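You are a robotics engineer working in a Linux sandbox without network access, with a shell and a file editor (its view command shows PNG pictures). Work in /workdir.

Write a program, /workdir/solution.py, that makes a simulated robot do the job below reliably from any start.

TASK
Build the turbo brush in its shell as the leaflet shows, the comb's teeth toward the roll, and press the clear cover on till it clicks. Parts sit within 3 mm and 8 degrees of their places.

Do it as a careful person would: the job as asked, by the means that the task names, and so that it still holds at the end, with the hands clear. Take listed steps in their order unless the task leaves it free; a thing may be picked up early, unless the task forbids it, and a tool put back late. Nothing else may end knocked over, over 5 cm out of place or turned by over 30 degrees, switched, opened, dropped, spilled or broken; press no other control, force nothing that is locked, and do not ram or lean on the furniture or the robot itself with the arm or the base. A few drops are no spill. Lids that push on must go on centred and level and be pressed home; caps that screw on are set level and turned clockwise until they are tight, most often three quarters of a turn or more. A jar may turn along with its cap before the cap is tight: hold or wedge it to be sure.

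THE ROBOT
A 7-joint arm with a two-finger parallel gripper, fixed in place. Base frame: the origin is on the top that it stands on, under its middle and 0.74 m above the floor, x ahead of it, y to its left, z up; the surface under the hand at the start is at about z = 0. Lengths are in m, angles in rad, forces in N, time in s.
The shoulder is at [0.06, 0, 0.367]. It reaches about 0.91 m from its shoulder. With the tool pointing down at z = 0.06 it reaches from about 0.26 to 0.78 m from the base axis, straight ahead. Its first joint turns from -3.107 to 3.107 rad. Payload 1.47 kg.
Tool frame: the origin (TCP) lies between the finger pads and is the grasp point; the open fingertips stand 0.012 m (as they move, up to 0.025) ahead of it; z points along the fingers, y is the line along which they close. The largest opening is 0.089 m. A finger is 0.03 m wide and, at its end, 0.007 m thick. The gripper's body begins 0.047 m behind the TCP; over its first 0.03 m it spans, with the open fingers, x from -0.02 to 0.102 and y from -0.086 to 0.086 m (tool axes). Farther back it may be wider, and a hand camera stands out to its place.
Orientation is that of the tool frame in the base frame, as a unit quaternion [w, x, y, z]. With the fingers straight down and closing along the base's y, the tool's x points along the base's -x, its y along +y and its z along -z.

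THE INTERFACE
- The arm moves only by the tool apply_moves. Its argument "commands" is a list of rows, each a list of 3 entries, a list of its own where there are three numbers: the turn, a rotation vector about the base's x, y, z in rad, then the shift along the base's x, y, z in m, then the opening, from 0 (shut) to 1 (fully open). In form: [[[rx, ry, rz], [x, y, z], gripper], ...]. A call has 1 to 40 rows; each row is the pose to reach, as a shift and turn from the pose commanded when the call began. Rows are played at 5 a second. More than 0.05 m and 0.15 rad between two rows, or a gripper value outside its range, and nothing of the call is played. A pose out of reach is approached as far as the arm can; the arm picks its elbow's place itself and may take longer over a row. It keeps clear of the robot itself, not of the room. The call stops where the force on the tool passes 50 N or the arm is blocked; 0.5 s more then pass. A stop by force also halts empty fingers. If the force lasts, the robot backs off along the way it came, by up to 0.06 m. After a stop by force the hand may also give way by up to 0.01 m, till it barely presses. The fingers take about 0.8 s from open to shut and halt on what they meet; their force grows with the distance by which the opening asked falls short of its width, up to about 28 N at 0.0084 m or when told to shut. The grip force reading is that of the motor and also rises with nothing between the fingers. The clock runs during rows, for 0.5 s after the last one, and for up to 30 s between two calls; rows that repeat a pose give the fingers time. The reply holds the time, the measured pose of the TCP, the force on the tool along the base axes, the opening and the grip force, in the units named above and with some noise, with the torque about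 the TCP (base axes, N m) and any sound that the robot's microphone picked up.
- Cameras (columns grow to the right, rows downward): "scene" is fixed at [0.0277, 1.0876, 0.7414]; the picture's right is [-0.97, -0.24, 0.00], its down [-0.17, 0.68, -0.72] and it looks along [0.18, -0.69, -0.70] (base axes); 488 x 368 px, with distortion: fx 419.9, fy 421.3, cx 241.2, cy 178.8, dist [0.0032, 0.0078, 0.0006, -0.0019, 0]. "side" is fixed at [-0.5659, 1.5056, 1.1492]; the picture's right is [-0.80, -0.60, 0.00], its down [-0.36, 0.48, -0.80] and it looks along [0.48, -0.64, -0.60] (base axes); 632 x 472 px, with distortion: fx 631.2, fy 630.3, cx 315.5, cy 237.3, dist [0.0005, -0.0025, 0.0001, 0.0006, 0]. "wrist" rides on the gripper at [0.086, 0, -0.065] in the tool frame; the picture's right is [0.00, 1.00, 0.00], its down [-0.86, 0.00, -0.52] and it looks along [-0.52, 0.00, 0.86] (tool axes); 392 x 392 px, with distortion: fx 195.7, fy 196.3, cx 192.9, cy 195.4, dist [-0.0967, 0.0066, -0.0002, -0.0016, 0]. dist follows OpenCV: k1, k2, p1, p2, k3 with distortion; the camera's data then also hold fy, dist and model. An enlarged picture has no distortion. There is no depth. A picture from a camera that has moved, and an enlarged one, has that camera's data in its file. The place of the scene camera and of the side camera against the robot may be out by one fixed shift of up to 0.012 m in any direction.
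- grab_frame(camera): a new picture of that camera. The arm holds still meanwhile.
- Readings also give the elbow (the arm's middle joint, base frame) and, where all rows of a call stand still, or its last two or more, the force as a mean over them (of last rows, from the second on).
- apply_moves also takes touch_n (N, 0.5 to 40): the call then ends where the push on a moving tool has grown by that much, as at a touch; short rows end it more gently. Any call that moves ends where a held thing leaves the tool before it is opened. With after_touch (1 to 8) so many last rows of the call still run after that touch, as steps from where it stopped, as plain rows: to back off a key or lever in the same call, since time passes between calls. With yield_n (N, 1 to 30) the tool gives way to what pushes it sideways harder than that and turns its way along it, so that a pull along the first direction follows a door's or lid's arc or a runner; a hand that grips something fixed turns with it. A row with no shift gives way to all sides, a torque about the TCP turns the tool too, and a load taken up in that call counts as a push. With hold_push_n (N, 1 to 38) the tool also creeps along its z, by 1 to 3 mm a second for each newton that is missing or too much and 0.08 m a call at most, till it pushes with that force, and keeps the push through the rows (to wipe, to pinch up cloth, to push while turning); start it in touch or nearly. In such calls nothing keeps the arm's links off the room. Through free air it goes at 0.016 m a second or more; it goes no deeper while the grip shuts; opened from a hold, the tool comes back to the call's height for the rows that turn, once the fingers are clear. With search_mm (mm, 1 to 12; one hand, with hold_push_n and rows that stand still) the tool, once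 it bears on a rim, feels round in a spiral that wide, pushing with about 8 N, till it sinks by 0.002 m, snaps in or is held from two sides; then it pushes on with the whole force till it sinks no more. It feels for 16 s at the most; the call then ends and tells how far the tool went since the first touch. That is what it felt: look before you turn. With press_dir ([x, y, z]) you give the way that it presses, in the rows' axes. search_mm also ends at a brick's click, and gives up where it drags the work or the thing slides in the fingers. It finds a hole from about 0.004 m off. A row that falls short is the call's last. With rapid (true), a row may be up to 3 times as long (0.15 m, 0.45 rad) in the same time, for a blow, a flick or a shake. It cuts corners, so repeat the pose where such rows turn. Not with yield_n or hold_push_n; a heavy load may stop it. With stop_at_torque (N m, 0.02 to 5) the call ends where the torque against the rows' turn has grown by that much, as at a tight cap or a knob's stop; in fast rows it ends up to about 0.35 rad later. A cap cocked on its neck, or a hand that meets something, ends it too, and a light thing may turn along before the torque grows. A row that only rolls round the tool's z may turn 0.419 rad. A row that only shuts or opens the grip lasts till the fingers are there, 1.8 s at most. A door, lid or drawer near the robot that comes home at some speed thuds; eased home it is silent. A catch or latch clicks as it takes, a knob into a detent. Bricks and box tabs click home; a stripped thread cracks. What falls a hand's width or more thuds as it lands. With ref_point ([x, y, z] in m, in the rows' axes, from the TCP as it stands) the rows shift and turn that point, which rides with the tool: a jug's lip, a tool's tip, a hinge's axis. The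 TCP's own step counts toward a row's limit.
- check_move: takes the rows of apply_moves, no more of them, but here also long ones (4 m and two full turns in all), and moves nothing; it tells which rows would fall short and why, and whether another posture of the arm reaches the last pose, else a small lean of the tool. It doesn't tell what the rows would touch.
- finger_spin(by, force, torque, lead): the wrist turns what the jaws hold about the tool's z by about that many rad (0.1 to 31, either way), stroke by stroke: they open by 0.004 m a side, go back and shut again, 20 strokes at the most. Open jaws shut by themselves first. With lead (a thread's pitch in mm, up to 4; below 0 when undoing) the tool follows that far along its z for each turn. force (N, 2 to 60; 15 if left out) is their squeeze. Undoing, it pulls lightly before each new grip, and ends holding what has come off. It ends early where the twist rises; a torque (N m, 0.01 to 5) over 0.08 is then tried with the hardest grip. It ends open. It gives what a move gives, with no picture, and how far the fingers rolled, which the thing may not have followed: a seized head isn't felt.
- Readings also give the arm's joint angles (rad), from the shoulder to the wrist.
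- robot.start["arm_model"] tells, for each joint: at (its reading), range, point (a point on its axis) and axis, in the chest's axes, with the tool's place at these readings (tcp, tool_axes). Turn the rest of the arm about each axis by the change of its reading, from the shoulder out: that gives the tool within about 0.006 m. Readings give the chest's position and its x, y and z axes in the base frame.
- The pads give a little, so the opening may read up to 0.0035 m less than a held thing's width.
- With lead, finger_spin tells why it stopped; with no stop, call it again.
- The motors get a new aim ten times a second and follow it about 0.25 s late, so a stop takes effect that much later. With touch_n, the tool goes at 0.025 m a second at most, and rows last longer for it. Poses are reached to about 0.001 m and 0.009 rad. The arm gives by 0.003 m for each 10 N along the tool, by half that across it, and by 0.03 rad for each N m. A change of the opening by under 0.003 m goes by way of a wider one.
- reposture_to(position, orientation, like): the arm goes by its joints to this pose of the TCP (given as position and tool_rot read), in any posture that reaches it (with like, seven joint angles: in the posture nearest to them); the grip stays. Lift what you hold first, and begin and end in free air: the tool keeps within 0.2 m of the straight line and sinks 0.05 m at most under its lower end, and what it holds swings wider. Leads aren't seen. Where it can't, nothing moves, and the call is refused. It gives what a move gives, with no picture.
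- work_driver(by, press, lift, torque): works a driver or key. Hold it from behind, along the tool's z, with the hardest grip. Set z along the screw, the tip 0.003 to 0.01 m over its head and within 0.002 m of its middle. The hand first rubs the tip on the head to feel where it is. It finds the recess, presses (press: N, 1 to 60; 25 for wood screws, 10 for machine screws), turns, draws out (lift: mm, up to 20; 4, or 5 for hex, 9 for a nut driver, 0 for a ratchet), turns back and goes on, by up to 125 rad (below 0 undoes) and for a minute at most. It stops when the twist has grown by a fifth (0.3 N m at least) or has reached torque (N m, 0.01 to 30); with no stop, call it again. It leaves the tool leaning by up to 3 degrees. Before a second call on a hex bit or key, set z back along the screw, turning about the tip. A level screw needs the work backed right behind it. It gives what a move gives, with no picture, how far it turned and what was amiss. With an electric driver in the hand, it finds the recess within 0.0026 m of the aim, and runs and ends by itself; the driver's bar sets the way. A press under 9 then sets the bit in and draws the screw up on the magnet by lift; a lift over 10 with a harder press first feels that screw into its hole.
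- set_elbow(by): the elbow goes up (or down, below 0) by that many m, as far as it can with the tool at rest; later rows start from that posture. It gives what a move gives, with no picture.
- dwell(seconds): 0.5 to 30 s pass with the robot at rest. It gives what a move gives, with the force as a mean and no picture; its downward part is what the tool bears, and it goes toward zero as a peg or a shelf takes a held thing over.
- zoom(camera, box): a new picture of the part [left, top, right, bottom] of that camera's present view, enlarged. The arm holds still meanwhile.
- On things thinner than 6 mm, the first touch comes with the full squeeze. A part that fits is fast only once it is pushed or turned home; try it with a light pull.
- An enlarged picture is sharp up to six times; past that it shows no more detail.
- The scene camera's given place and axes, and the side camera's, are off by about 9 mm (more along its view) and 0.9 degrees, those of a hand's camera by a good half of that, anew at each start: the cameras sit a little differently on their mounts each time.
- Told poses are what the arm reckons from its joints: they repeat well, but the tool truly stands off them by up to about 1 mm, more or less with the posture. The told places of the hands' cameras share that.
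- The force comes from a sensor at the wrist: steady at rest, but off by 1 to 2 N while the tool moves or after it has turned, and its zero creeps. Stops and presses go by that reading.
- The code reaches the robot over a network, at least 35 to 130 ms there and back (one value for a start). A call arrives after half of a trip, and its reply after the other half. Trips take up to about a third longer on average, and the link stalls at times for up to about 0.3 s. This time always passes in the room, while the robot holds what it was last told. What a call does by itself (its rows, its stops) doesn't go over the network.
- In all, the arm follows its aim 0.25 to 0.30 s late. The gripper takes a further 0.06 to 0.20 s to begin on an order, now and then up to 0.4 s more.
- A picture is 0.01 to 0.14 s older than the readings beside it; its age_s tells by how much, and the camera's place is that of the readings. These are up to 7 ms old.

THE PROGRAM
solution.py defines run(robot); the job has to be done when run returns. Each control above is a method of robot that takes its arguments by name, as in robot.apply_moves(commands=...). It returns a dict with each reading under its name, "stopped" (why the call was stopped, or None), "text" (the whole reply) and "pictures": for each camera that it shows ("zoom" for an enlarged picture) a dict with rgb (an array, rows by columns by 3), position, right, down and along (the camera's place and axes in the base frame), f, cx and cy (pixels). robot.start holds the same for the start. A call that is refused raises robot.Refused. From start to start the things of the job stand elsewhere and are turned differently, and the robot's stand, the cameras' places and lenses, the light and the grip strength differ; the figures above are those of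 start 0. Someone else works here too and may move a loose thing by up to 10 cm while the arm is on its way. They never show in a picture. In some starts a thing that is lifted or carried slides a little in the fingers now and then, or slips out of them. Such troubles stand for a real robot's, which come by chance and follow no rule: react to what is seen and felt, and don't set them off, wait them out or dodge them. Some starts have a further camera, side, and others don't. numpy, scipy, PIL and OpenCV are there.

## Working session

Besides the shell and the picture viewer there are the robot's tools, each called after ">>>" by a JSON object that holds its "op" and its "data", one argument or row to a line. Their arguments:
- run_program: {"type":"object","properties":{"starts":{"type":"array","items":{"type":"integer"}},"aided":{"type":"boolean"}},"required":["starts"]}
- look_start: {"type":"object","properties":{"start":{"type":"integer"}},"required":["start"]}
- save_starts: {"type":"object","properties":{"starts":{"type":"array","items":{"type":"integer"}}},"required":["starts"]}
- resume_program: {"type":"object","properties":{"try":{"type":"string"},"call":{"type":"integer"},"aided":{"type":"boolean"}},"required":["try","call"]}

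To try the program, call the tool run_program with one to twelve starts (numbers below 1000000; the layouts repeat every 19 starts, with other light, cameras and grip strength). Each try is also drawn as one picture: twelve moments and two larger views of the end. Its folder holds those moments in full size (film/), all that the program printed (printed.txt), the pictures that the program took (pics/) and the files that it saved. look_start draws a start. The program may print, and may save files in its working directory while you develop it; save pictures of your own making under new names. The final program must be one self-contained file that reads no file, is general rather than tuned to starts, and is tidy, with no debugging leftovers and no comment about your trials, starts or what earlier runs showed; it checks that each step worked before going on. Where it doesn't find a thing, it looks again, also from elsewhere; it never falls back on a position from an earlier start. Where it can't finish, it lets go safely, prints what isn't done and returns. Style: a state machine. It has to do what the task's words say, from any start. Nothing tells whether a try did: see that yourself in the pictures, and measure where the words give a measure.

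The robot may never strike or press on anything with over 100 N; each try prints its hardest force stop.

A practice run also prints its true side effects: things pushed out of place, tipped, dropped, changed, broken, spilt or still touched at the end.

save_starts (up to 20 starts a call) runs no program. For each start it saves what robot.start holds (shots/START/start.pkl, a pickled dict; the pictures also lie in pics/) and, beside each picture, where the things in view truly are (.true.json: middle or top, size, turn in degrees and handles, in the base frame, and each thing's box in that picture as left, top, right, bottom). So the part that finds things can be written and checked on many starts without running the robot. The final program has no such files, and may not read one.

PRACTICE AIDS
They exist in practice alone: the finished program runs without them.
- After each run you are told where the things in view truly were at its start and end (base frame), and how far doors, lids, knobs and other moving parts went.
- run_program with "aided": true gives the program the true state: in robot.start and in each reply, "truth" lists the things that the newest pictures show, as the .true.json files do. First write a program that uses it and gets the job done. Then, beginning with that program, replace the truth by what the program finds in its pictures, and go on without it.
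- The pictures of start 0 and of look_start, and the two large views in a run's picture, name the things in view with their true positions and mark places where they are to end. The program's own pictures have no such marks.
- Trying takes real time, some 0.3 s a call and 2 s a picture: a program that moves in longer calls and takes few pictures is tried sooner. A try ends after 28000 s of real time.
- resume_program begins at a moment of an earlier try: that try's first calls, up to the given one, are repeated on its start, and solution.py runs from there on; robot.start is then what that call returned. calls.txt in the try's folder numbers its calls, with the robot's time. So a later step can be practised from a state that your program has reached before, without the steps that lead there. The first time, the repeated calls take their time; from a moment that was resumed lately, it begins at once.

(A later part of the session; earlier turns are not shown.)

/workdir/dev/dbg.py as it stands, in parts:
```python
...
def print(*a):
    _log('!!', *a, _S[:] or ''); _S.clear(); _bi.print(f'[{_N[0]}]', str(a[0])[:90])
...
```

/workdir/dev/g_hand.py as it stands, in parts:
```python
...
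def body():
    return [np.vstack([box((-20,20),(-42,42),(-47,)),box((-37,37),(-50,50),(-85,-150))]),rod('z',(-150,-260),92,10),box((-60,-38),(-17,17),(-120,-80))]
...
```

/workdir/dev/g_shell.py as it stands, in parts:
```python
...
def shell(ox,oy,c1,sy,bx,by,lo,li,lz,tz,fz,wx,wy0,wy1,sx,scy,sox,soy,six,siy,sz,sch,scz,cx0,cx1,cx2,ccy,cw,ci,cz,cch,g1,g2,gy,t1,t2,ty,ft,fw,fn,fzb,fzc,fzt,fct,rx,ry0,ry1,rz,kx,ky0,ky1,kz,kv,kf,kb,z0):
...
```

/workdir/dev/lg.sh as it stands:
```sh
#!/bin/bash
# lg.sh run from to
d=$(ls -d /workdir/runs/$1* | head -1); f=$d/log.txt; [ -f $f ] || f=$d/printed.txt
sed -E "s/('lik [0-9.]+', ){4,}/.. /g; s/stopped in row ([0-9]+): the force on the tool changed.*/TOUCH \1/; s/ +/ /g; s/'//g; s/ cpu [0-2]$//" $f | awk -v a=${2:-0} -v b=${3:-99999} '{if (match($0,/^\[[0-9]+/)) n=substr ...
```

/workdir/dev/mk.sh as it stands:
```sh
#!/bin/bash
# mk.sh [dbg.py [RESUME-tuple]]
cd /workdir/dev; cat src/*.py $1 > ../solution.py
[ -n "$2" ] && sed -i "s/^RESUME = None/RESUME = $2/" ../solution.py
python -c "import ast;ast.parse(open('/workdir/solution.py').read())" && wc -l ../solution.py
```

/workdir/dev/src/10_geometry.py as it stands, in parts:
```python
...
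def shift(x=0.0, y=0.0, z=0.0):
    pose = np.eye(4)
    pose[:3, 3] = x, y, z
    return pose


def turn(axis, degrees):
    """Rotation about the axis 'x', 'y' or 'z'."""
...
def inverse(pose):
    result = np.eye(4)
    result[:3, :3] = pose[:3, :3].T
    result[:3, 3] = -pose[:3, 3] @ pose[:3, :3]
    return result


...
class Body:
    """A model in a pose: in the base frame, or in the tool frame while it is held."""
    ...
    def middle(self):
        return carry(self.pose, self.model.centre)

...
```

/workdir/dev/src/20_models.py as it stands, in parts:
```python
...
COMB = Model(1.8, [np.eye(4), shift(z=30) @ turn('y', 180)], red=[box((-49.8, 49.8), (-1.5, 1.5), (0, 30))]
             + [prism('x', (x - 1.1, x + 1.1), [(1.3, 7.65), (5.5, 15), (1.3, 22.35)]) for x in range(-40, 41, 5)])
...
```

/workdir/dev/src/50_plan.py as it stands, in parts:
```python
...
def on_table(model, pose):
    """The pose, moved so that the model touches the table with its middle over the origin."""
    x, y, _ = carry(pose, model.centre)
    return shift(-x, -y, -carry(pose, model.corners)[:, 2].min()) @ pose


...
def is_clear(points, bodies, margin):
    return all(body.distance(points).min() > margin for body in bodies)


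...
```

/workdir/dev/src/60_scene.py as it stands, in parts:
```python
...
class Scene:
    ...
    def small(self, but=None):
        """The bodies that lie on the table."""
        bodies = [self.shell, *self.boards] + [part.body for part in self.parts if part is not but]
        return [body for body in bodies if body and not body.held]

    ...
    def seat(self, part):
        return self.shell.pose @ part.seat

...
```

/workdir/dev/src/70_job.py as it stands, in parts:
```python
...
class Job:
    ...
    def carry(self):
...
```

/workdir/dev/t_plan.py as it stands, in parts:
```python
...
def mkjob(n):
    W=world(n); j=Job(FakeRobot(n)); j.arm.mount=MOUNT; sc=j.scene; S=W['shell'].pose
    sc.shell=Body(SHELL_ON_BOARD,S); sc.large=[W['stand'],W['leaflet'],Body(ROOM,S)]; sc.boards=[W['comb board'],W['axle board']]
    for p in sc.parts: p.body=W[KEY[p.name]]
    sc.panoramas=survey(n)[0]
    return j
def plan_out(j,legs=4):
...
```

```bash
cd /workdir/dev; ./mk.sh dbg.py; cat > x3.py <<'EOF'
from t_plan import *
rng=np.random.default_rng(int(sys.argv[1]))
for n in map(int,sys.argv[2:]):
  for case in range(2):
    j=mkjob(n); sc=j.scene
    for p in sc.parts[:2]: p.body=Body(p.model,sc.seat(p)); p.seated=True
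    p=j.part; rest=on_table(COMB,p.rests[1+case])
    for _ in range(200):
        pose=sc.shell.pose@shift(rng.uniform(-300,300),rng.uniform(-200,150))@turn('z',rng.uniform(0,360))@rest
        if is_clear(carry(pose,COMB.cloud),sc.small(p)+sc.large,1): break
    p.body=Body(COMB,pose)
    print(n,case,carry(inverse(sc.shell.pose),p.body.middle).round(),f'r{np.hypot(*(p.body.middle[:2]-(60,0))):.0f}',plan_out(j)[1],flush=True)
EOF
export OMP_NUM_THREADS=1 OPENBLAS_NUM_THREADS=1; (timeout 500 python x3.py 1 0 1 2 3 4 > /tmp/a.txt 2>&1 & timeout 500 python x3.py 2 5 9 10 12 17 > /tmp/b.txt 2>&1; wait); cat /tmp/a.txt /tmp/b.txt
```

```text
1828 ../solution.py
0 0 [277.  54.   4.] r333  | w34R g4.7 [lean 0 c0.8 op5.5] -> STOP[  87. -197.    2.] [lean 0 c0.6 op5.5] 4s | w30 g3.0 [lean 0 c0.6 op5.5] -> STOP[  66. -215.    2.] [lean 0 c0.6 op5.5] 2s | w30 g3.0 [lean 0 c0.6 op5.5] -> STOP[  94. -216.    2.] [lean 0 c0.6 op5.5] 1s | w30 g3.0 [lean 0 c0.6 op5.5] -> STOP[  74. -196.    2.] [lean 0 c0.6 op5.5] 1s
/workdir/dev/t_plan.py:17: RuntimeWarning: invalid value encountered in arccos
  line+=f' | w{m.grip.width:.0f}{"R"*m.grip.rough} g{m.grip.cost:.1f} [lean {np.degrees(np.arccos(-s.tool[2,2])):.0f} c{s.cost:.1f} op{(s.opening-m.grip.width)/2:.1f}] -> {"seat" if seat else "STOP"+str(carry(inverse(sc.shell.pose),m.site.pose[:3,3]).round())} [{desc(m.site,m.grip.shut)}] {time.time()-t0:.0f}s'
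/workdir/dev/t_plan.py:4: RuntimeWarning: invalid value encountered in arccos
  s=site.stance(g); return f'lean {np.degrees(np.arccos(-s.tool[2,2])):.0f} c{s.cost:.1f} op{(s.opening-g.width)/2:.1f}'
0 1 [-136. -198.    3.] r630  | w40R g3.6 [lean nan c0.0 op5.5] -> STOP[  82. -225.    1.] [lean nan c0.0 op5.5] 2s | w40R g3.6 [lean nan c0.0 op5.5] -> STOP[  88. -198.    1.] [lean nan c0.0 op5.5] 1s | w31R g3.6 [lean nan c0.0 op5.5] -> STOP[  65. -213.    1.] [lean nan c0.0 op5.5] 2s | w49R g3.6 [lean nan c0.0 op5.5] -> STOP[  93. -218.    1.] [lean nan c0.0 op5.5] 1s
1 0 [132.  92.   4.] r444  | w30 g2.6 [lean 0 c1.2 op5.5] -> STOP[280.  45.  23.] [lean 0 c0.1 op5.5] 0s | w8 g4.8 [lean 54 c3.2 op2.0] -> seat [lean 0 c0.0 op5.5] 0s
1 1 [ 278. -147.    3.] r187  | w30 g4.2 [lean 15 c1.9 op5.5] -> STOP[276.  15.  23.] [lean 21 c0.3 op5.5] 1s | w8 g4.2 [lean 54 c3.2 op2.0] -> seat [lean 0 c0.2 op5.5] 0s
2 0 [ 119. -155.    4.] r585  | w30 g3.0 [lean 0 c0.6 op5.5] -> STOP[  -0. -221.    2.] [lean 0 c0.6 op5.5] 2s | w30 g3.0 [lean 0 c0.6 op5.5] -> STOP[  -0. -221.    2.] [lean 0 c0.6 op5.5] 1s | w30 g3.0 [lean 0 c0.6 op5.5] -> STOP[  -0. -221.    2.] [lean 0 c0.6 op5.5] 1s | w30 g3.0 [lean 0 c0.6 op5.5] -> STOP[  -0. -221.    2.] [lean 0 c0.6 op5.5] 1s
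2 1 [156.   9.   3.] r658  | w30 g3.1 [lean 0 c1.2 op5.5] -> STOP[239. -99.  23.] [lean 15 c0.2 op5.5] 1s | w8 g4.8 [lean 54 c3.0 op2.0] -> seat [lean 10 c0.1 op5.5] 0s
3 0 [279. -59.   3.] r789  | w41R g3.4 [lean 40 c2.1 op5.5] -> STOP[   3. -223.    2.] [lean 40 c2.2 op5.5] 2s | w30 g3.0 [lean 0 c0.6 op5.5] -> STOP[  14. -224.    2.] [lean 0 c0.6 op5.5] 2s | w30 g3.0 [lean 0 c0.6 op5.5] -> STOP[  23. -217.    1.] [lean 0 c0.6 op5.5] 2s | w30 g3.0 [lean 0 c0.6 op5.5] -> STOP[  24. -206.    1.] [lean 0 c0.6 op5.5] 1s
3 1 [-223. -122.    3.] r285  | w30 g3.1 [lean 0 c1.4 op5.5] -> STOP[184. -91.  23.] [lean 15 c0.2 op5.5] 0s | w8 g4.8 [lean 54 c3.0 op2.0] -> seat [lean 10 c0.1 op5.5] 0s
4 0 [-255.  137.    3.] r793  | w30 g5.2 [lean 30 c1.8 op5.5] -> STOP[192.  15.  23.] [lean 30 c0.6 op5.5] 0s | w8 g4.8 [lean 54 c3.0 op2.0] -> seat [lean 0 c0.0 op5.5] 0s
4 1 [  42. -145.    3.] r407  | w30 g3.1 [lean 0 c1.1 op5.5] -> STOP[192. -15.  23.] [lean 15 c0.1 op5.5] 0s | w8 g4.2 [lean 54 c2.9 op2.0] -> seat [lean 0 c0.1 op5.5] 0s
5 0 [-240. -186.    3.] r134  | NONE 3s
5 1 [-69. 141.   3.] r340  | w20R g2.5 [lean 33 c0.7 op5.5] -> STOP[ 393. -195.    2.] [lean 33 c0.7 op5.5] 2s | w52R g3.6 [lean 0 c0.0 op5.5] -> STOP[ 403. -202.    1.] [lean 0 c0.4 op5.5] 1s | w54R g3.5 [lean 0 c0.0 op5.5] -> STOP[ 404. -214.    1.] [lean 0 c0.0 op5.5] 1s | w28R g3.0 [lean 26 c0.6 op5.5] -> STOP[ 397. -223.    1.] [lean 26 c0.4 op5.5] 1s
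9 0 [-232. -193.    3.] r213  | w30 g3.8 [lean 0 c1.7 op5.5] -> STOP[210.  42.  23.] [lean 0 c0.0 op5.5] 0s | w8 g4.8 [lean 54 c3.0 op2.0] -> seat [lean 0 c0.3 op5.5] 0s
9 1 [ 196. -161.    3.] r643  | w30 g3.1 [lean 0 c1.1 op5.5] -> STOP[212.  12.  23.] [lean 15 c0.1 op5.5] 0s | w8 g4.2 [lean 54 c2.9 op2.0] -> seat [lean 0 c0.0 op5.5] 0s
10 0 [  14. -198.    4.] r339  | w30 g2.6 [lean 0 c1.1 op5.5] -> STOP[193. -11.  23.] [lean 0 c0.5 op5.5] 0s | w7 g4.2 [lean 62 c3.6 op2.0] -> seat [lean 10 c0.1 op5.5] 0s
10 1 [ 277. -179.    3.] r84  | NONE 2s
12 0 [-56. 141.   4.] r371  | w30 g2.6 [lean 0 c1.2 op5.5] -> STOP[256. -15.  24.] [lean 0 c0.0 op5.5] 0s | w8 g5.5 [lean 54 c3.0 op2.0] -> seat [lean 0 c0.4 op5.5] 0s
12 1 [ 281. -185.    3.] r485  | w30 g3.1 [lean 0 c1.3 op5.5] -> STOP[254. -45.  24.] [lean 15 c0.1 op5.5] 1s | w8 g4.8 [lean 54 c3.0 op2.0] -> seat [lean 10 c0.3 op5.5] 0s
17 0 [137. 118.   3.] r398  | w30 g3.0 [lean 0 c0.5 op5.5] -> STOP[ 368. -201.    2.] [lean 0 c0.1 op5.5] 2s | w30 g3.0 [lean 0 c0.1 op5.5] -> STOP[ 379. -195.    2.] [lean 0 c0.1 op5.5] 2s | w30 g3.0 [lean 0 c0.1 op5.5] -> STOP[ 390. -199.    2.] [lean 0 c0.1 op5.5] 2s | w30 g3.0 [lean 0 c0.1 op5.5] -> STOP[ 395. -210.    2.] [lean 0 c0.1 op5.5] 2s
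17 1 [130. -41.   3.] r282  | w30R g2.6 [lean 20 c1.6 op2.0] -> STOP[ 392. -219.    1.] [lean 20 c0.9 op5.5] 4s | w9R g2.9 [lean 22 c0.5 op5.5] -> STOP[ 382. -225.    1.] [lean 22 c0.7 op5.5] 2s | w28R g3.0 [lean 11 c0.3 op5.5] -> STOP[ 371. -222.    2.] [lean 11 c0.3 op5.5] 2s | w19R g2.5 [lean 20 c0.4 op5.5] -> STOP[ 365. -211.    2.] [lean 20 c0.4 op5.5] 1s
```

>>> {"op": "run_program", "data": {
  "starts": [0,1,5,2,4,18],
  "aided": true
}}

```text
start 0: the program ran to its end; ended at 1299 s after 892 calls; force stops 0; side effects: none; picture: runs/026_start0/film.png
truly, at the start (base frame, m): red comb middle [0.257, 0.267, 0.024], turned -82.0 degrees; bearing block middle [0.119, 0.349, 0.013], turned 123.0 degrees; bearing block middle [0.273, 0.167, 0.004], turned 48.0 degrees; small brush roll middle [0.155, 0.693, 0.034], turned -87.0 degrees; green turbine middle [0.234, 0.698, 0.034], turned -87.0 degrees; orange gear middle [0.322, 0.746, 0.034], turned -87.0 degrees; hose neck middle [0.102, 0.511, 0.019], turned -112.0 degrees; clear turbo brush cover middle [0.397, 0.288, 0.029], turned -84.0 degrees; white cone deck middle [0.382, 0.04, 0.01], turned -90.0 degrees; turbo brush leaflet middle [0.586, 0.495, 0.133], turned -90.0 degrees; comb board middle [0.227, 0.262, 0.011], turned -82.0 degrees; orange dust skirt middle [0.242, -0.02, 0.014], turned -90.0 degrees; mesh shroud middle [0.377, -0.11, 0.025], turned -90.0 degrees; turbo brush shell middle [0.258, 0.495, 0.026], turned -90.0 degrees
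truly, at the end (base frame, m): red comb middle [0.19, 0.496, 0.028], turned -90.0 degrees; bearing block middle [0.212, 0.564, 0.026], turned -90.0 degrees; bearing block middle [0.211, 0.428, 0.026], turned -90.0 degrees; small brush roll middle [0.211, 0.495, 0.028], turned -90.0 degrees; green turbine middle [0.269, 0.513, 0.036], turned -90.0 degrees; orange gear middle [0.242, 0.552, 0.036], turned -90.0 degrees; hose neck middle [0.331, 0.495, 0.035], turned -90.0 degrees; clear turbo brush cover middle [0.244, 0.495, 0.05], turned -90.0 degrees; turbo brush shell middle [0.258, 0.495, 0.026], turned -90.0 degrees; axle board middle [0.249, 0.697, 0.019], turned -87.0 degrees; comb board middle [0.227, 0.262, 0.011], turned -82.0 degrees; turbo brush leaflet middle [0.586, 0.495, 0.133], turned -90.0 degrees
[75] PICK: the first bearing block is no longer where it was
[91] LOOK: the first bearing block is not where it was
[248] PICK: the second bearing block has slipped out
[409] CARRY: the arm was stopped on its way
[508] CARRY: there is no free way for the arm
[512] CARRY: there is no free way for the arm
[892] The brush is built and its cover is on.

start 1: the program ran to its end; ended at 607 s after 435 calls; force stops 0; side effects: none; picture: runs/026_start1/film.png
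truly, at the start (base frame, m): red comb middle [0.358, -0.052, 0.024], turned -142.0 degrees; bearing block middle [0.297, -0.09, 0.022], turned -148.0 degrees; bearing block middle [0.505, 0.026, 0.004], turned 10.0 degrees; small brush roll middle [0.67, 0.322, 0.034], turned -133.0 degrees; green turbine middle [0.729, 0.269, 0.034], turned -133.0 degrees; orange gear middle [0.825, 0.239, 0.034], turned -133.0 degrees; hose neck middle [0.585, 0.423, 0.019], turned 46.0 degrees; clear turbo brush cover middle [0.465, -0.201, 0.029], turned 131.0 degrees; comb board middle [0.34, -0.028, 0.011], turned -142.0 degrees; turbo brush shell middle [0.532, 0.167, 0.026], turned -135.0 degrees; turbo brush leaflet middle [0.764, -0.064, 0.133], turned -135.0 degrees; white cone deck middle [0.298, -0.242, 0.01], turned -135.0 degrees; orange dust skirt middle [0.157, -0.185, 0.014], turned -135.0 degrees
truly, at the end (base frame, m): red comb middle [0.486, 0.215, 0.028], turned -135.0 degrees; bearing block middle [0.452, 0.152, 0.026], turned -135.0 degrees; bearing block middle [0.548, 0.248, 0.026], turned -135.0 degrees; small brush roll middle [0.5, 0.201, 0.028], turned -135.0 degrees; green turbine middle [0.553, 0.172, 0.036], turned -135.0 degrees; orange gear middle [0.561, 0.219, 0.036], turned -135.0 degrees; hose neck middle [0.584, 0.116, 0.035], turned -135.0 degrees; clear turbo brush cover middle [0.523, 0.178, 0.05], turned -135.0 degrees; turbo brush shell middle [0.533, 0.168, 0.026], turned -135.0 degrees; axle board middle [0.739, 0.258, 0.019], turned -133.0 degrees; comb board middle [0.34, -0.028, 0.011], turned -142.0 degrees; turbo brush leaflet middle [0.764, -0.064, 0.133], turned -135.0 degrees
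[435] The brush is built and its cover is on.

start 5: the program ran to its end; ended at 1457 s after 1087 calls; force stops 0; side effects: none; picture: runs/026_start5/film.png
truly, at the start (base frame, m): red comb middle [0.142, -0.337, 0.024], turned -120.0 degrees; bearing block middle [0.238, -0.252, 0.013], turned 14.0 degrees; bearing block middle [0.311, -0.26, 0.013], turned 24.0 degrees; small brush roll middle [0.2, 0.112, 0.034], turned -81.0 degrees; green turbine middle [0.279, 0.126, 0.034], turned -81.0 degrees; orange gear middle [0.361, 0.183, 0.034], turned -81.0 degrees; hose neck middle [0.465, 0.187, 0.019], turned 121.0 degrees; clear turbo brush cover middle [0.319, -0.4, 0.029], turned 90.0 degrees; comb board middle [0.116, -0.322, 0.011], turned -120.0 degrees; turbo brush shell middle [0.258, -0.105, 0.026], turned -90.0 degrees; white cone deck middle [0.382, -0.56, 0.01], turned -90.0 degrees; turbo brush leaflet middle [0.586, -0.105, 0.133], turned -90.0 degrees; orange dust skirt middle [0.242, -0.62, 0.014], turned -90.0 degrees
truly, at the end (base frame, m): red comb middle [0.178, -0.616, 0.003], turned -83.0 degrees; bearing block middle [0.213, -0.174, 0.026], turned -90.0 degrees; bearing block middle [0.212, -0.038, 0.026], turned -90.0 degrees; small brush roll middle [0.2, 0.112, 0.034], turned -81.0 degrees; green turbine middle [0.279, 0.126, 0.034], turned -81.0 degrees; orange gear middle [0.361, 0.183, 0.034], turned -81.0 degrees; hose neck middle [0.465, 0.187, 0.019], turned 121.0 degrees; clear turbo brush cover middle [0.323, -0.388, 0.029], turned 90.0 degrees; comb board middle [0.115, -0.322, 0.011], turned -120.0 degrees
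[176] CARRY: there is no free way for the arm
[190] CARRY: there is no free way for the arm
[193] CARRY: the comb cannot be set down there as it is held
[243] LOOK: the comb is not where it was
[276] LOOK: the comb is not where it was
[308] LOOK: the comb is not where it was
[345] LOOK: the comb is not where it was
[377] LOOK: the comb is not where it was
[409] LOOK: the comb is not where it was
[444] LOOK: the comb is not where it was
[476] LOOK: the comb is not where it was
[508] LOOK: the comb is not where it was
[543] LOOK: the comb is not where it was
[579] LOOK: the comb is not where it was
[611] LOOK: the comb is not where it was
[646] LOOK: the comb is not where it was
[680] LOOK: the comb is not where it was
[712] LOOK: the comb is not where it was
[746] LOOK: the comb is not where it was
[780] LOOK: the comb is not where it was
[812] LOOK: the comb is not where it was
[844] LOOK: the comb is not where it was
[877] LOOK: the comb is not where it was
[909] LOOK: the comb is not where it was
[941] LOOK: the comb is not where it was
[977] LOOK: the comb is not where it was
[1009] LOOK: the comb is not where it was
[1049] PLAN: there is no way to grip the comb
[1049] LOOK: the comb is not where it was
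[1086] LOOK: the comb is not where it was
[1087] Not in place: comb, brush roll, gear, turbine, hose neck, cover

start 2: the program ran to its end; ended at 589 s after 411 calls; force stops 0; side effects: none; picture: runs/026_start2/film.png
truly, at the start (base frame, m): red comb middle [0.65, -0.401, 0.024], turned -43.0 degrees; bearing block middle [0.645, -0.469, 0.022], turned 160.0 degrees; bearing block middle [0.744, -0.133, 0.013], turned -107.0 degrees; small brush roll middle [0.28, -0.112, 0.034], turned -46.0 degrees; green turbine middle [0.337, -0.056, 0.034], turned -46.0 degrees; orange gear middle [0.372, 0.038, 0.034], turned -46.0 degrees; hose neck middle [0.496, 0.184, 0.019], turned -35.0 degrees; clear turbo brush cover middle [0.795, -0.274, 0.029], turned -41.0 degrees; axle board middle [0.348, -0.047, 0.019], turned -46.0 degrees; turbo brush leaflet middle [0.755, 0.058, 0.133], turned -44.0 degrees
truly, at the end (base frame, m): red comb middle [0.492, -0.223, 0.028], turned -45.0 degrees; bearing block middle [0.459, -0.16, 0.026], turned -45.0 degrees; bearing block middle [0.555, -0.256, 0.026], turned -45.0 degrees; small brush roll middle [0.506, -0.208, 0.028], turned -45.0 degrees; green turbine middle [0.535, -0.156, 0.036], turned -45.0 degrees; orange gear middle [0.489, -0.147, 0.036], turned 135.0 degrees; hose neck middle [0.591, -0.123, 0.035], turned -45.0 degrees; clear turbo brush cover middle [0.53, -0.185, 0.05], turned -45.0 degrees; turbo brush shell middle [0.54, -0.175, 0.026], turned -45.0 degrees; axle board middle [0.348, -0.047, 0.019], turned -46.0 degrees; comb board middle [0.629, -0.423, 0.011], turned -43.0 degrees; turbo brush leaflet middle [0.755, 0.058, 0.133], turned -44.0 degrees
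[411] The brush is built and its cover is on.

start 4: the program ran to its end; ended at 653 s after 461 calls; force stops 0; side effects: none; picture: runs/026_start4/film.png
truly, at the start (base frame, m): red comb middle [0.303, -0.26, 0.024], turned -180.0 degrees; bearing block middle [0.169, -0.127, 0.013], turned 135.0 degrees; bearing block middle [0.287, -0.115, 0.013], turned 105.0 degrees; small brush roll middle [0.703, -0.115, 0.034], turned -177.0 degrees; green turbine middle [0.709, -0.195, 0.034], turned -177.0 degrees; orange gear middle [0.757, -0.282, 0.034], turned -177.0 degrees; hose neck middle [0.567, -0.435, 0.019], turned -108.0 degrees; clear turbo brush cover middle [0.234, -0.385, 0.029], turned 177.0 degrees; turbo brush shell middle [0.495, -0.258, 0.026], turned 180.0 degrees; comb board middle [0.303, -0.23, 0.011], turned -180.0 degrees; axle board middle [0.708, -0.209, 0.019], turned -177.0 degrees
truly, at the end (base frame, m): red comb middle [0.495, -0.191, 0.028], turned 180.0 degrees; bearing block middle [0.427, -0.212, 0.026], turned 0.0 degrees; bearing block middle [0.563, -0.212, 0.026], turned 180.0 degrees; small brush roll middle [0.495, -0.212, 0.028], turned 180.0 degrees; green turbine middle [0.512, -0.27, 0.036], turned -180.0 degrees; orange gear middle [0.552, -0.242, 0.036], turned 0.0 degrees; hose neck middle [0.495, -0.332, 0.035], turned 180.0 degrees; clear turbo brush cover middle [0.495, -0.244, 0.05], turned -180.0 degrees; turbo brush shell middle [0.495, -0.258, 0.026], turned 180.0 degrees; comb board middle [0.303, -0.23, 0.011], turned -180.0 degrees; axle board middle [0.708, -0.21, 0.019], turned -177.0 degrees; turbo brush leaflet middle [0.495, -0.586, 0.133], turned 180.0 degrees
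[330] CARRY: the arm was stopped on its way
[461] The brush is built and its cover is on.

start 18: the program ran to its end; ended at 735 s after 488 calls; force stops 0; side effects: none; picture: runs/026_start18/film.png
truly, at the start (base frame, m): red comb middle [0.766, 0.041, 0.024], turned -24.0 degrees; bearing block middle [0.676, 0.071, 0.008], turned -114.0 degrees; bearing block middle [0.641, 0.071, 0.013], turned 31.0 degrees; small brush roll middle [0.284, 0.078, 0.034], turned 7.0 degrees; green turbine middle [0.273, 0.157, 0.034], turned 7.0 degrees; orange gear middle [0.219, 0.242, 0.034], turned 7.0 degrees; hose neck middle [0.166, 0.337, 0.019], turned 104.0 degrees; clear turbo brush cover middle [0.764, 0.213, 0.029], turned -95.0 degrees; turbo brush shell middle [0.505, 0.108, 0.026], turned 0.0 degrees; axle board middle [0.273, 0.172, 0.019], turned 7.0 degrees; turbo brush leaflet middle [0.499, 0.43, 0.133], turned -1.0 degrees; comb board middle [0.754, 0.014, 0.011], turned -24.0 degrees
truly, at the end (base frame, m): red comb middle [0.506, 0.04, 0.028], turned 0.0 degrees; bearing block middle [0.573, 0.061, 0.026], turned -180.0 degrees; bearing block middle [0.437, 0.061, 0.026], turned -180.0 degrees; small brush roll middle [0.504, 0.061, 0.028], turned 0.0 degrees; green turbine middle [0.489, 0.118, 0.036], turned 0.0 degrees; orange gear middle [0.449, 0.092, 0.036], turned 0.0 degrees; hose neck middle [0.505, 0.18, 0.035], turned -180.0 degrees; clear turbo brush cover middle [0.505, 0.094, 0.05], turned 0.0 degrees; turbo brush shell middle [0.505, 0.108, 0.026], turned 0.0 degrees; axle board middle [0.273, 0.172, 0.019], turned 7.0 degrees; comb board middle [0.754, 0.014, 0.011], turned -24.0 degrees; turbo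 brush leaflet middle [0.499, 0.43, 0.133], turned -1.0 degrees
[488] The brush is built and its cover is on.
```

View /workdir/runs/026_start18/film.png

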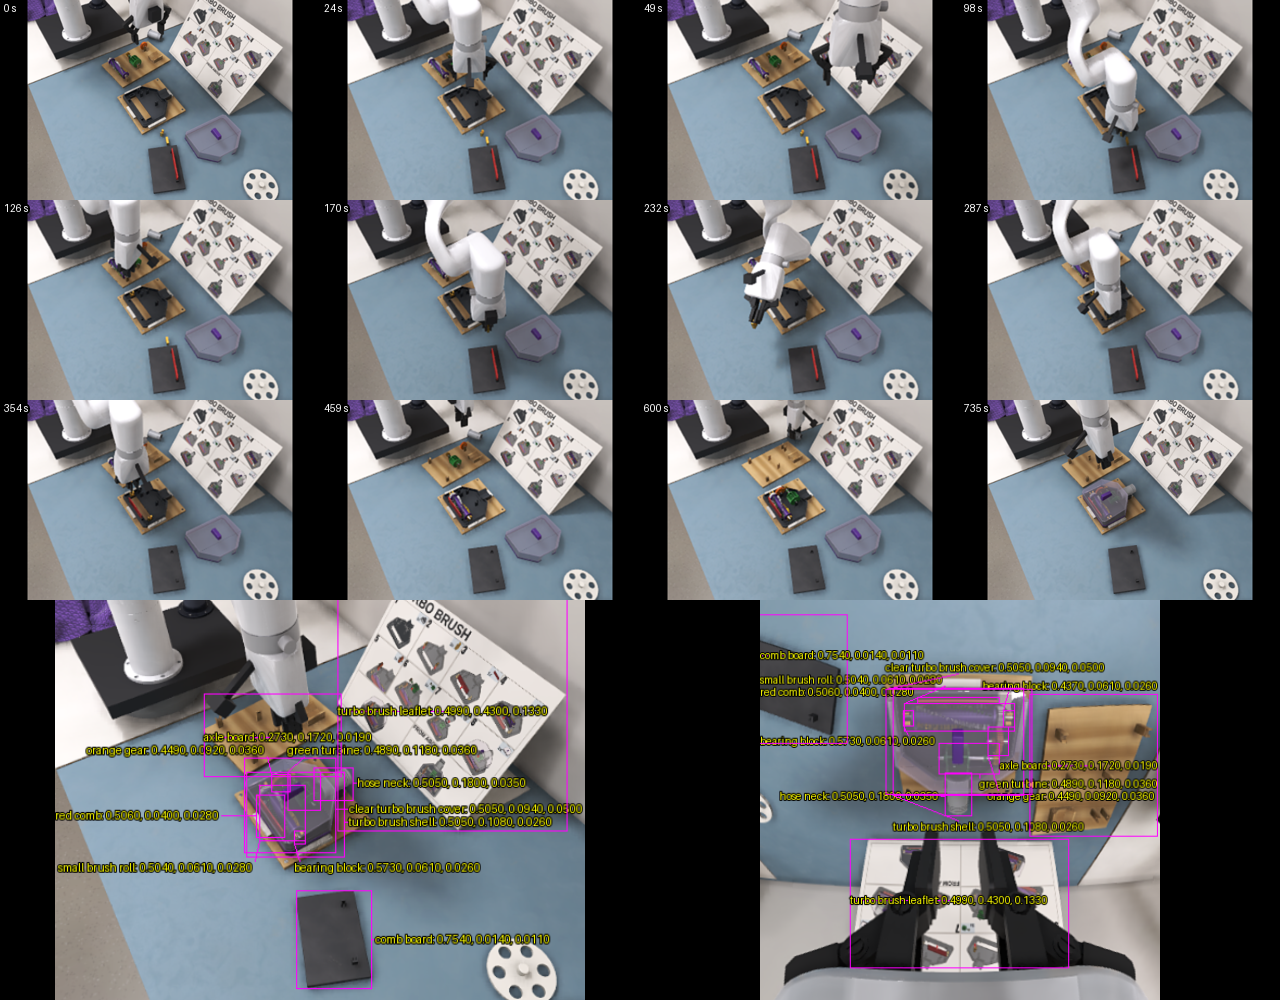

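```bash
cd /workdir/dev; W=260 ./lg.sh 026_start5 0 310; ./lg.sh 026_start5 1010 1090
```

```text
[11 t6 r12] FIND_SHELL earing block [sea 0.49, lik 0.69] -> CALIBRATE cpu 3
[62 t58 r136] CALIBRATE earing block shell [ 257.06 -105.29 0.06 -0.14 0.18 -89.99] err [ -0.5 -0.43 7.04 3.47 -10.85 -1.02] block [156. 54. 0.] block [147. -20. 0.] comb [ 231. -119. 10.] roll [-216. -58. 33.] gear [-288. 103. 34.] rbine [-231. 21. 34.] neck 
[68 t91 r153] LOOK earing block [155.2 53.44 0.21 0.02 0.23 -65.54] off seat [244.1 65.5] [loc 0.86] -> PLAN
[74 t91 r180] PLAN earing block cost 3.0 w 8.0 seat True grip [-0. -0.41 44.21] lean 30 30 to [-67. -46. 13.] -> PICK cpu 19
[83 t128 r193] PICK earing block gap 8.1 [edge 0.83, edge 0.83] -> CARRY
[87 t136 r201] CARRY earing block [hand 0.75 [-0.1 -0.3 -0.2 -0.3 -0.4 -0. ]] -> SET_DOWN
[90 t137 r204] apply {touch_n: 5.0} [-68.03 -45.21 76.15] F [-0.1 0. -0.7] T [-0.04 -0.01 0.01] 8.1 
[91 t138 r207] apply {touch_n: 3} [-67.92 -45.25 57.35] F [0.1 0.2 0.7] T [ 0.03 0.01 -0.01] 8.1 TOUCH 12
[93 t142 r210] SET_DOWN earing block [hand 0.74 [-0. -0.1 0.1 -0.3 0. 0.1], drift [ 0.42 -0.18 0.14] 0.35, hand 0.70 [ 0.1 -0. 0. -0.2 -0.1 0.1]] -> LET_GO
[96 t147 r212] LET_GO earing block -> LOOK
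[104 t154 r219] LOOK earing block [-66.91 -46.44 12.95 -3.19 0.17 179.44] off seat [0.4 2.1] [drift [ 0.5 -0.63 0.14] 0.59, drift [-0.28 -0.09 -0.08] 0.53, loc 0.86] -> LOOK
[110 t162 r226] LOOK earing block [146.65 -19.54 0.1 0.31 -0.2 -75.46] off seat [84.6 75.5] [loc 0.80] -> PLAN
[116 t162 r233] PLAN earing block cost 1.0 w 16.0 seat True grip [-0.6 -0. 42.46] lean 15 15 to [ 67. -46. 13.] -> PICK cpu 4
[125 t183 r243] PICK earing block gap 15.9 [edge 0.87, edge 0.87] -> CARRY
[129 t189 r249] CARRY earing block [hand 0.80 [-0.2 -0.6 -0.3 -0.3 0.1 0. ]] -> SET_DOWN
[132 t190 r252] apply {touch_n: 5.0} [ 66.97 -45.33 74. ] F [ 0. 0.1 -0.3] T [-0.01 0. -0. ] 15.9 
[133 t191 r255] apply {touch_n: 3} [ 67.78 -45.07 54.5 ] F [ 0.4 0. -0.1] T [ 0. 0.06 -0.01] 15.9 TOUCH 12
[135 t195 r256] SET_DOWN earing block [hand 0.72 [-0.1 -0.1 0.1 -0.3 -0.1 0.1], drift [ 0.18 -0.54 -0.24] 0.30, hand 0.77 [ 0.1 -0. 0. -0.1 0.5 0. ]] -> LET_GO
[138 t200 r260] LET_GO earing block -> LOOK
[144 t205 r267] LOOK earing block [ 68.38 -45.62 12.72 0.23 -0.01 -0.33] off seat [1.2 0.4] [drift [ 0.4 -0.09 0.48] 0.49, drift [ 0.26 -0.52 -0.38] 0.54, loc 0.84] -> LOOK
[150 t214 r276] LOOK comb [ 231.23 -117.83 8.75 -0.37 0.13 -30.36] off seat [237.5 30.4] [loc 0.88] -> PLAN
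[156 t214 r302] PLAN comb cost 4.6 w 3.0 seat True grip [39.04 0. 46.04] lean 20 20 to [ -0. -69. 13.] -> PICK cpu 14
[165 t250 r319] PICK comb gap 3.6 [edge 0.82, edge 0.82] -> CARRY
[170 t255 r327] refused reposture_to it found no way there; nothing moved
[172 t256 r328] refused reposture_to it found no way there; nothing moved
[174 t257 r331] refused reposture_to it found no way there; nothing moved
[176 t259 r334] refused reposture_to it found no way there; nothing moved
[176 t259 r334] !! CARRY: there is no free way for the arm [hand 0.71 [ 0.1 -0.8 -0. 0.9 0.2 -0. ], gap 3.6]
[177 t260 r335] RECOVER comb -> CARRY
[182 t266 r344] refused reposture_to it found no way there; nothing moved
[184 t267 r346] refused reposture_to it found no way there; nothing moved
[186 t268 r348] refused reposture_to it found no way there; nothing moved
[188 t269 r350] refused reposture_to it found no way there; nothing moved
[190 t270 r352] refused reposture_to it found no way there; nothing moved
[190 t270 r352] !! CARRY: there is no free way for the arm [hand 0.75 [-0.1 -0.2 0.3 0.4 -0.6 0.3], gap 3.6]
[191 t271 r353] RECOVER comb -> CARRY
[193 t272 r356] !! CARRY: the comb cannot be set down there as it is held [hand 0.74 [-0.2 0. 0.2 -0.6 -0.2 0.1], gap 3.6]
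[195 t274 r387] apply {touch_n: 3} [435.15 -5.19 151.59] F [-0. 0.3 0.4] T [ 0.04 0.03 -0.02] 3.3 TOUCH 31
[196 t298 r389] RECOVER comb -> RECOVER
[197 t298 r391] apply {touch_n: 15} [414.65 -0.79 153.7 ] F [ 1.1 -0.11 2.5 ] T [ 0.12 -0.02 -0.08] 12.9 TOUCH 7
[198 t303 r394] RECOVER comb -> SURVEY
[233 t323 r450] SURVEY comb comb [517. -93. -4.] roll [-216. -58. 34.] gear [-288. 103. 33.] rbine [-230. 21. 33.] neck [-292. 207. 20.] cover [283. 65. -3.] boards [array([ 231., -119.]), array([-231., 36.])] [sea 0.66, sea 0.63, sea 0.82, sea 0.71, sea 0.71,
[233 t323 r450] LOOK comb [517.46 -93.44 -3.78 -77.06 -5.34 5.47] off seat [516.6 77.4] -> REVIEW
[243 t354 r469] REVIEW comb [0.8 0.7]+ [1.1 0.6]+ [516.6 77.4]- [216.5 9.2]- [260.2 8.9]- [214.2 8.9]- [321.3 28.4]- [drift [ 0.4 0.27 -0.24] 0.68, drift [ 0.28 -0.24 0.35] 0.70, drift [ 0.03 -0.14 -0.12] 0.67, lik 0.80, lik 0.78] -> LOOK
[243 t354 r469] !! LOOK: the comb is not where it was [loc 0.00, loc 0.00, gap 12.9]
[243 t354 r469] RECOVER comb -> SURVEY
[276 t375 r534] SURVEY comb comb [511. -92. 6.] roll [-216. -58. 35.] gear [-288. 103. 34.] rbine [-230. 21. 34.] neck [-292. 207. 20.] cover [282. 64. -0.] boards [array([ 230., -120.]), array([-232., 35.])] [sea 0.66, sea 0.73, sea 0.61, sea 0.67, sea 0.77, 
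[276 t375 r534] !! LOOK: the comb is not where it was [loc 0.00, loc 0.00, gap 12.9]
[276 t375 r534] RECOVER comb -> SURVEY
[308 t420 r595] SURVEY comb comb [515. -98. -2.] roll [-216. -58. 34.] gear [-288. 103. 34.] rbine [-231. 21. 34.] neck [-292. 206. 20.] cover [283. 64. -1.] boards [array([ 231., -119.]), array([-232., 35.])] [sea 0.71, sea 0.65, sea 0.57, sea 0.70, sea 0.77,
[308 t420 r595] !! LOOK: the comb is not where it was [loc 0.00, loc 0.00, gap 12.9]
[308 t420 r595] RECOVER comb -> SURVEY
[1043 t1357 r1924] SURVEY comb comb [ 549. -124. -55.] roll [-216. -58. 34.] gear [-288. 103. 32.] rbine [-231. 20. 31.] neck [-308. 223. -22.] cover [283. 64. -2.] boards [array([ 231., -120.]), array([-232., 35.])] [sea 0.64, se
[1049 t1389 r1956] LOOK comb [ 507.37 -71.74 5.69 -14.11 77.65 -154.19] off seat [510.9 126.8] [loc 0.52, loc 0.53] -> PLAN cpu 13
[1049 t1389 r1961] !! PLAN: there is no way to grip the comb [gap 12.9]
[1049 t1389 r1961] RECOVER comb -> LOOK
[1049 t1389 r1961] !! LOOK: the comb is not where it was [loc 0.00, loc 0.00, gap 12.9]
[1049 t1389 r1961] RECOVER comb -> SURVEY
[1086 t1431 r2026] SURVEY comb comb [512. -94. 2.] roll [-216. -58. 34.] gear [-288. 102. 34.] rbine [-230. 21. 34.] neck [-290. 214. 9.] cover [282. 66. 0.] boards [array([ 231., -119.]), array([-231., 35.])] [sea 0.69, sea 0.65,
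[1086 t1431 r2026] !! LOOK: the comb is not where it was [loc 0.00, loc 0.00, gap 12.9]
[1086 t1431 r2026] RECOVER comb -> PARK
[1087 t1457 r2040] PARK comb -> DONE
[1087 t1457 r2040] !! Not in place: comb, brush roll, gear, turbine, hose neck, cover 
```

```bash
cd /workdir/dev; sed -n 150,200p /workdir/runs/026_start5/calls.txt | cut -c1-260; ls /workdir/runs/026_start5 | grep -v '^o[0-9]' | head -80 | tr '\n' ' '
```

```text
150 214.4 s zoom
151 231.0 s check_move
152 231.1 s check_move
153 231.1 s check_move
154 231.2 s check_move
155 231.2 s check_move
156 231.3 s check_move
157 233.5 s apply_moves
158 238.1 s reposture_to
159 240.1 s apply_moves
160 241.1 s dwell
161 241.2 s zoom
162 243.4 s apply_moves
163 244.8 s apply_moves
164 246.8 s apply_moves
165 249.6 s apply_moves
166 250.7 s dwell
167 250.8 s zoom
168 251.9 s reposture_to
169 254.7 s reposture_to
170 255.9 s reposture_to
171 257.1 s reposture_to
172 259.2 s reposture_to
173 260.3 s dwell
174 261.4 s dwell
175 261.4 s zoom
176 263.1 s reposture_to
177 265.6 s reposture_to
178 266.6 s reposture_to
179 267.8 s reposture_to
180 269.0 s reposture_to
181 270.2 s reposture_to
182 271.3 s dwell
183 272.4 s dwell
184 272.4 s zoom
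185 273.6 s dwell
186 296.4 s apply_moves
187 297.8 s apply_moves
188 300.1 s apply_moves
189 303.4 s apply_moves
190 305.6 s reposture_to
191 307.6 s reposture_to
192 308.6 s dwell
193 308.8 s zoom
194 308.9 s zoom
195 309.0 s zoom
196 309.0 s zoom
197 309.1 s zoom
198 309.2 s zoom
199 311.5 s reposture_to
200 312.5 s dwell
calls.txt film film.png job1009.pkl job104.pkl job1043.pkl job1049.pkl job1086.pkl job110.pkl job138.pkl job144.pkl job150.pkl job198.pkl job233.pkl job243.pkl job276.pkl job308.pkl job345.pkl job377.pkl job409.pkl job444.pkl job476.pkl job508.pkl job543.pkl job579.pkl job611.pkl job62.pkl job646.pkl job68.pkl job680.pkl job712.pkl job746.pkl job780.pkl job812.pkl job844.pkl job877.pkl job909.pkl job941.pkl job96.pkl job977.pkl log.txt pics printed.txt solution.py start.pkl 
```

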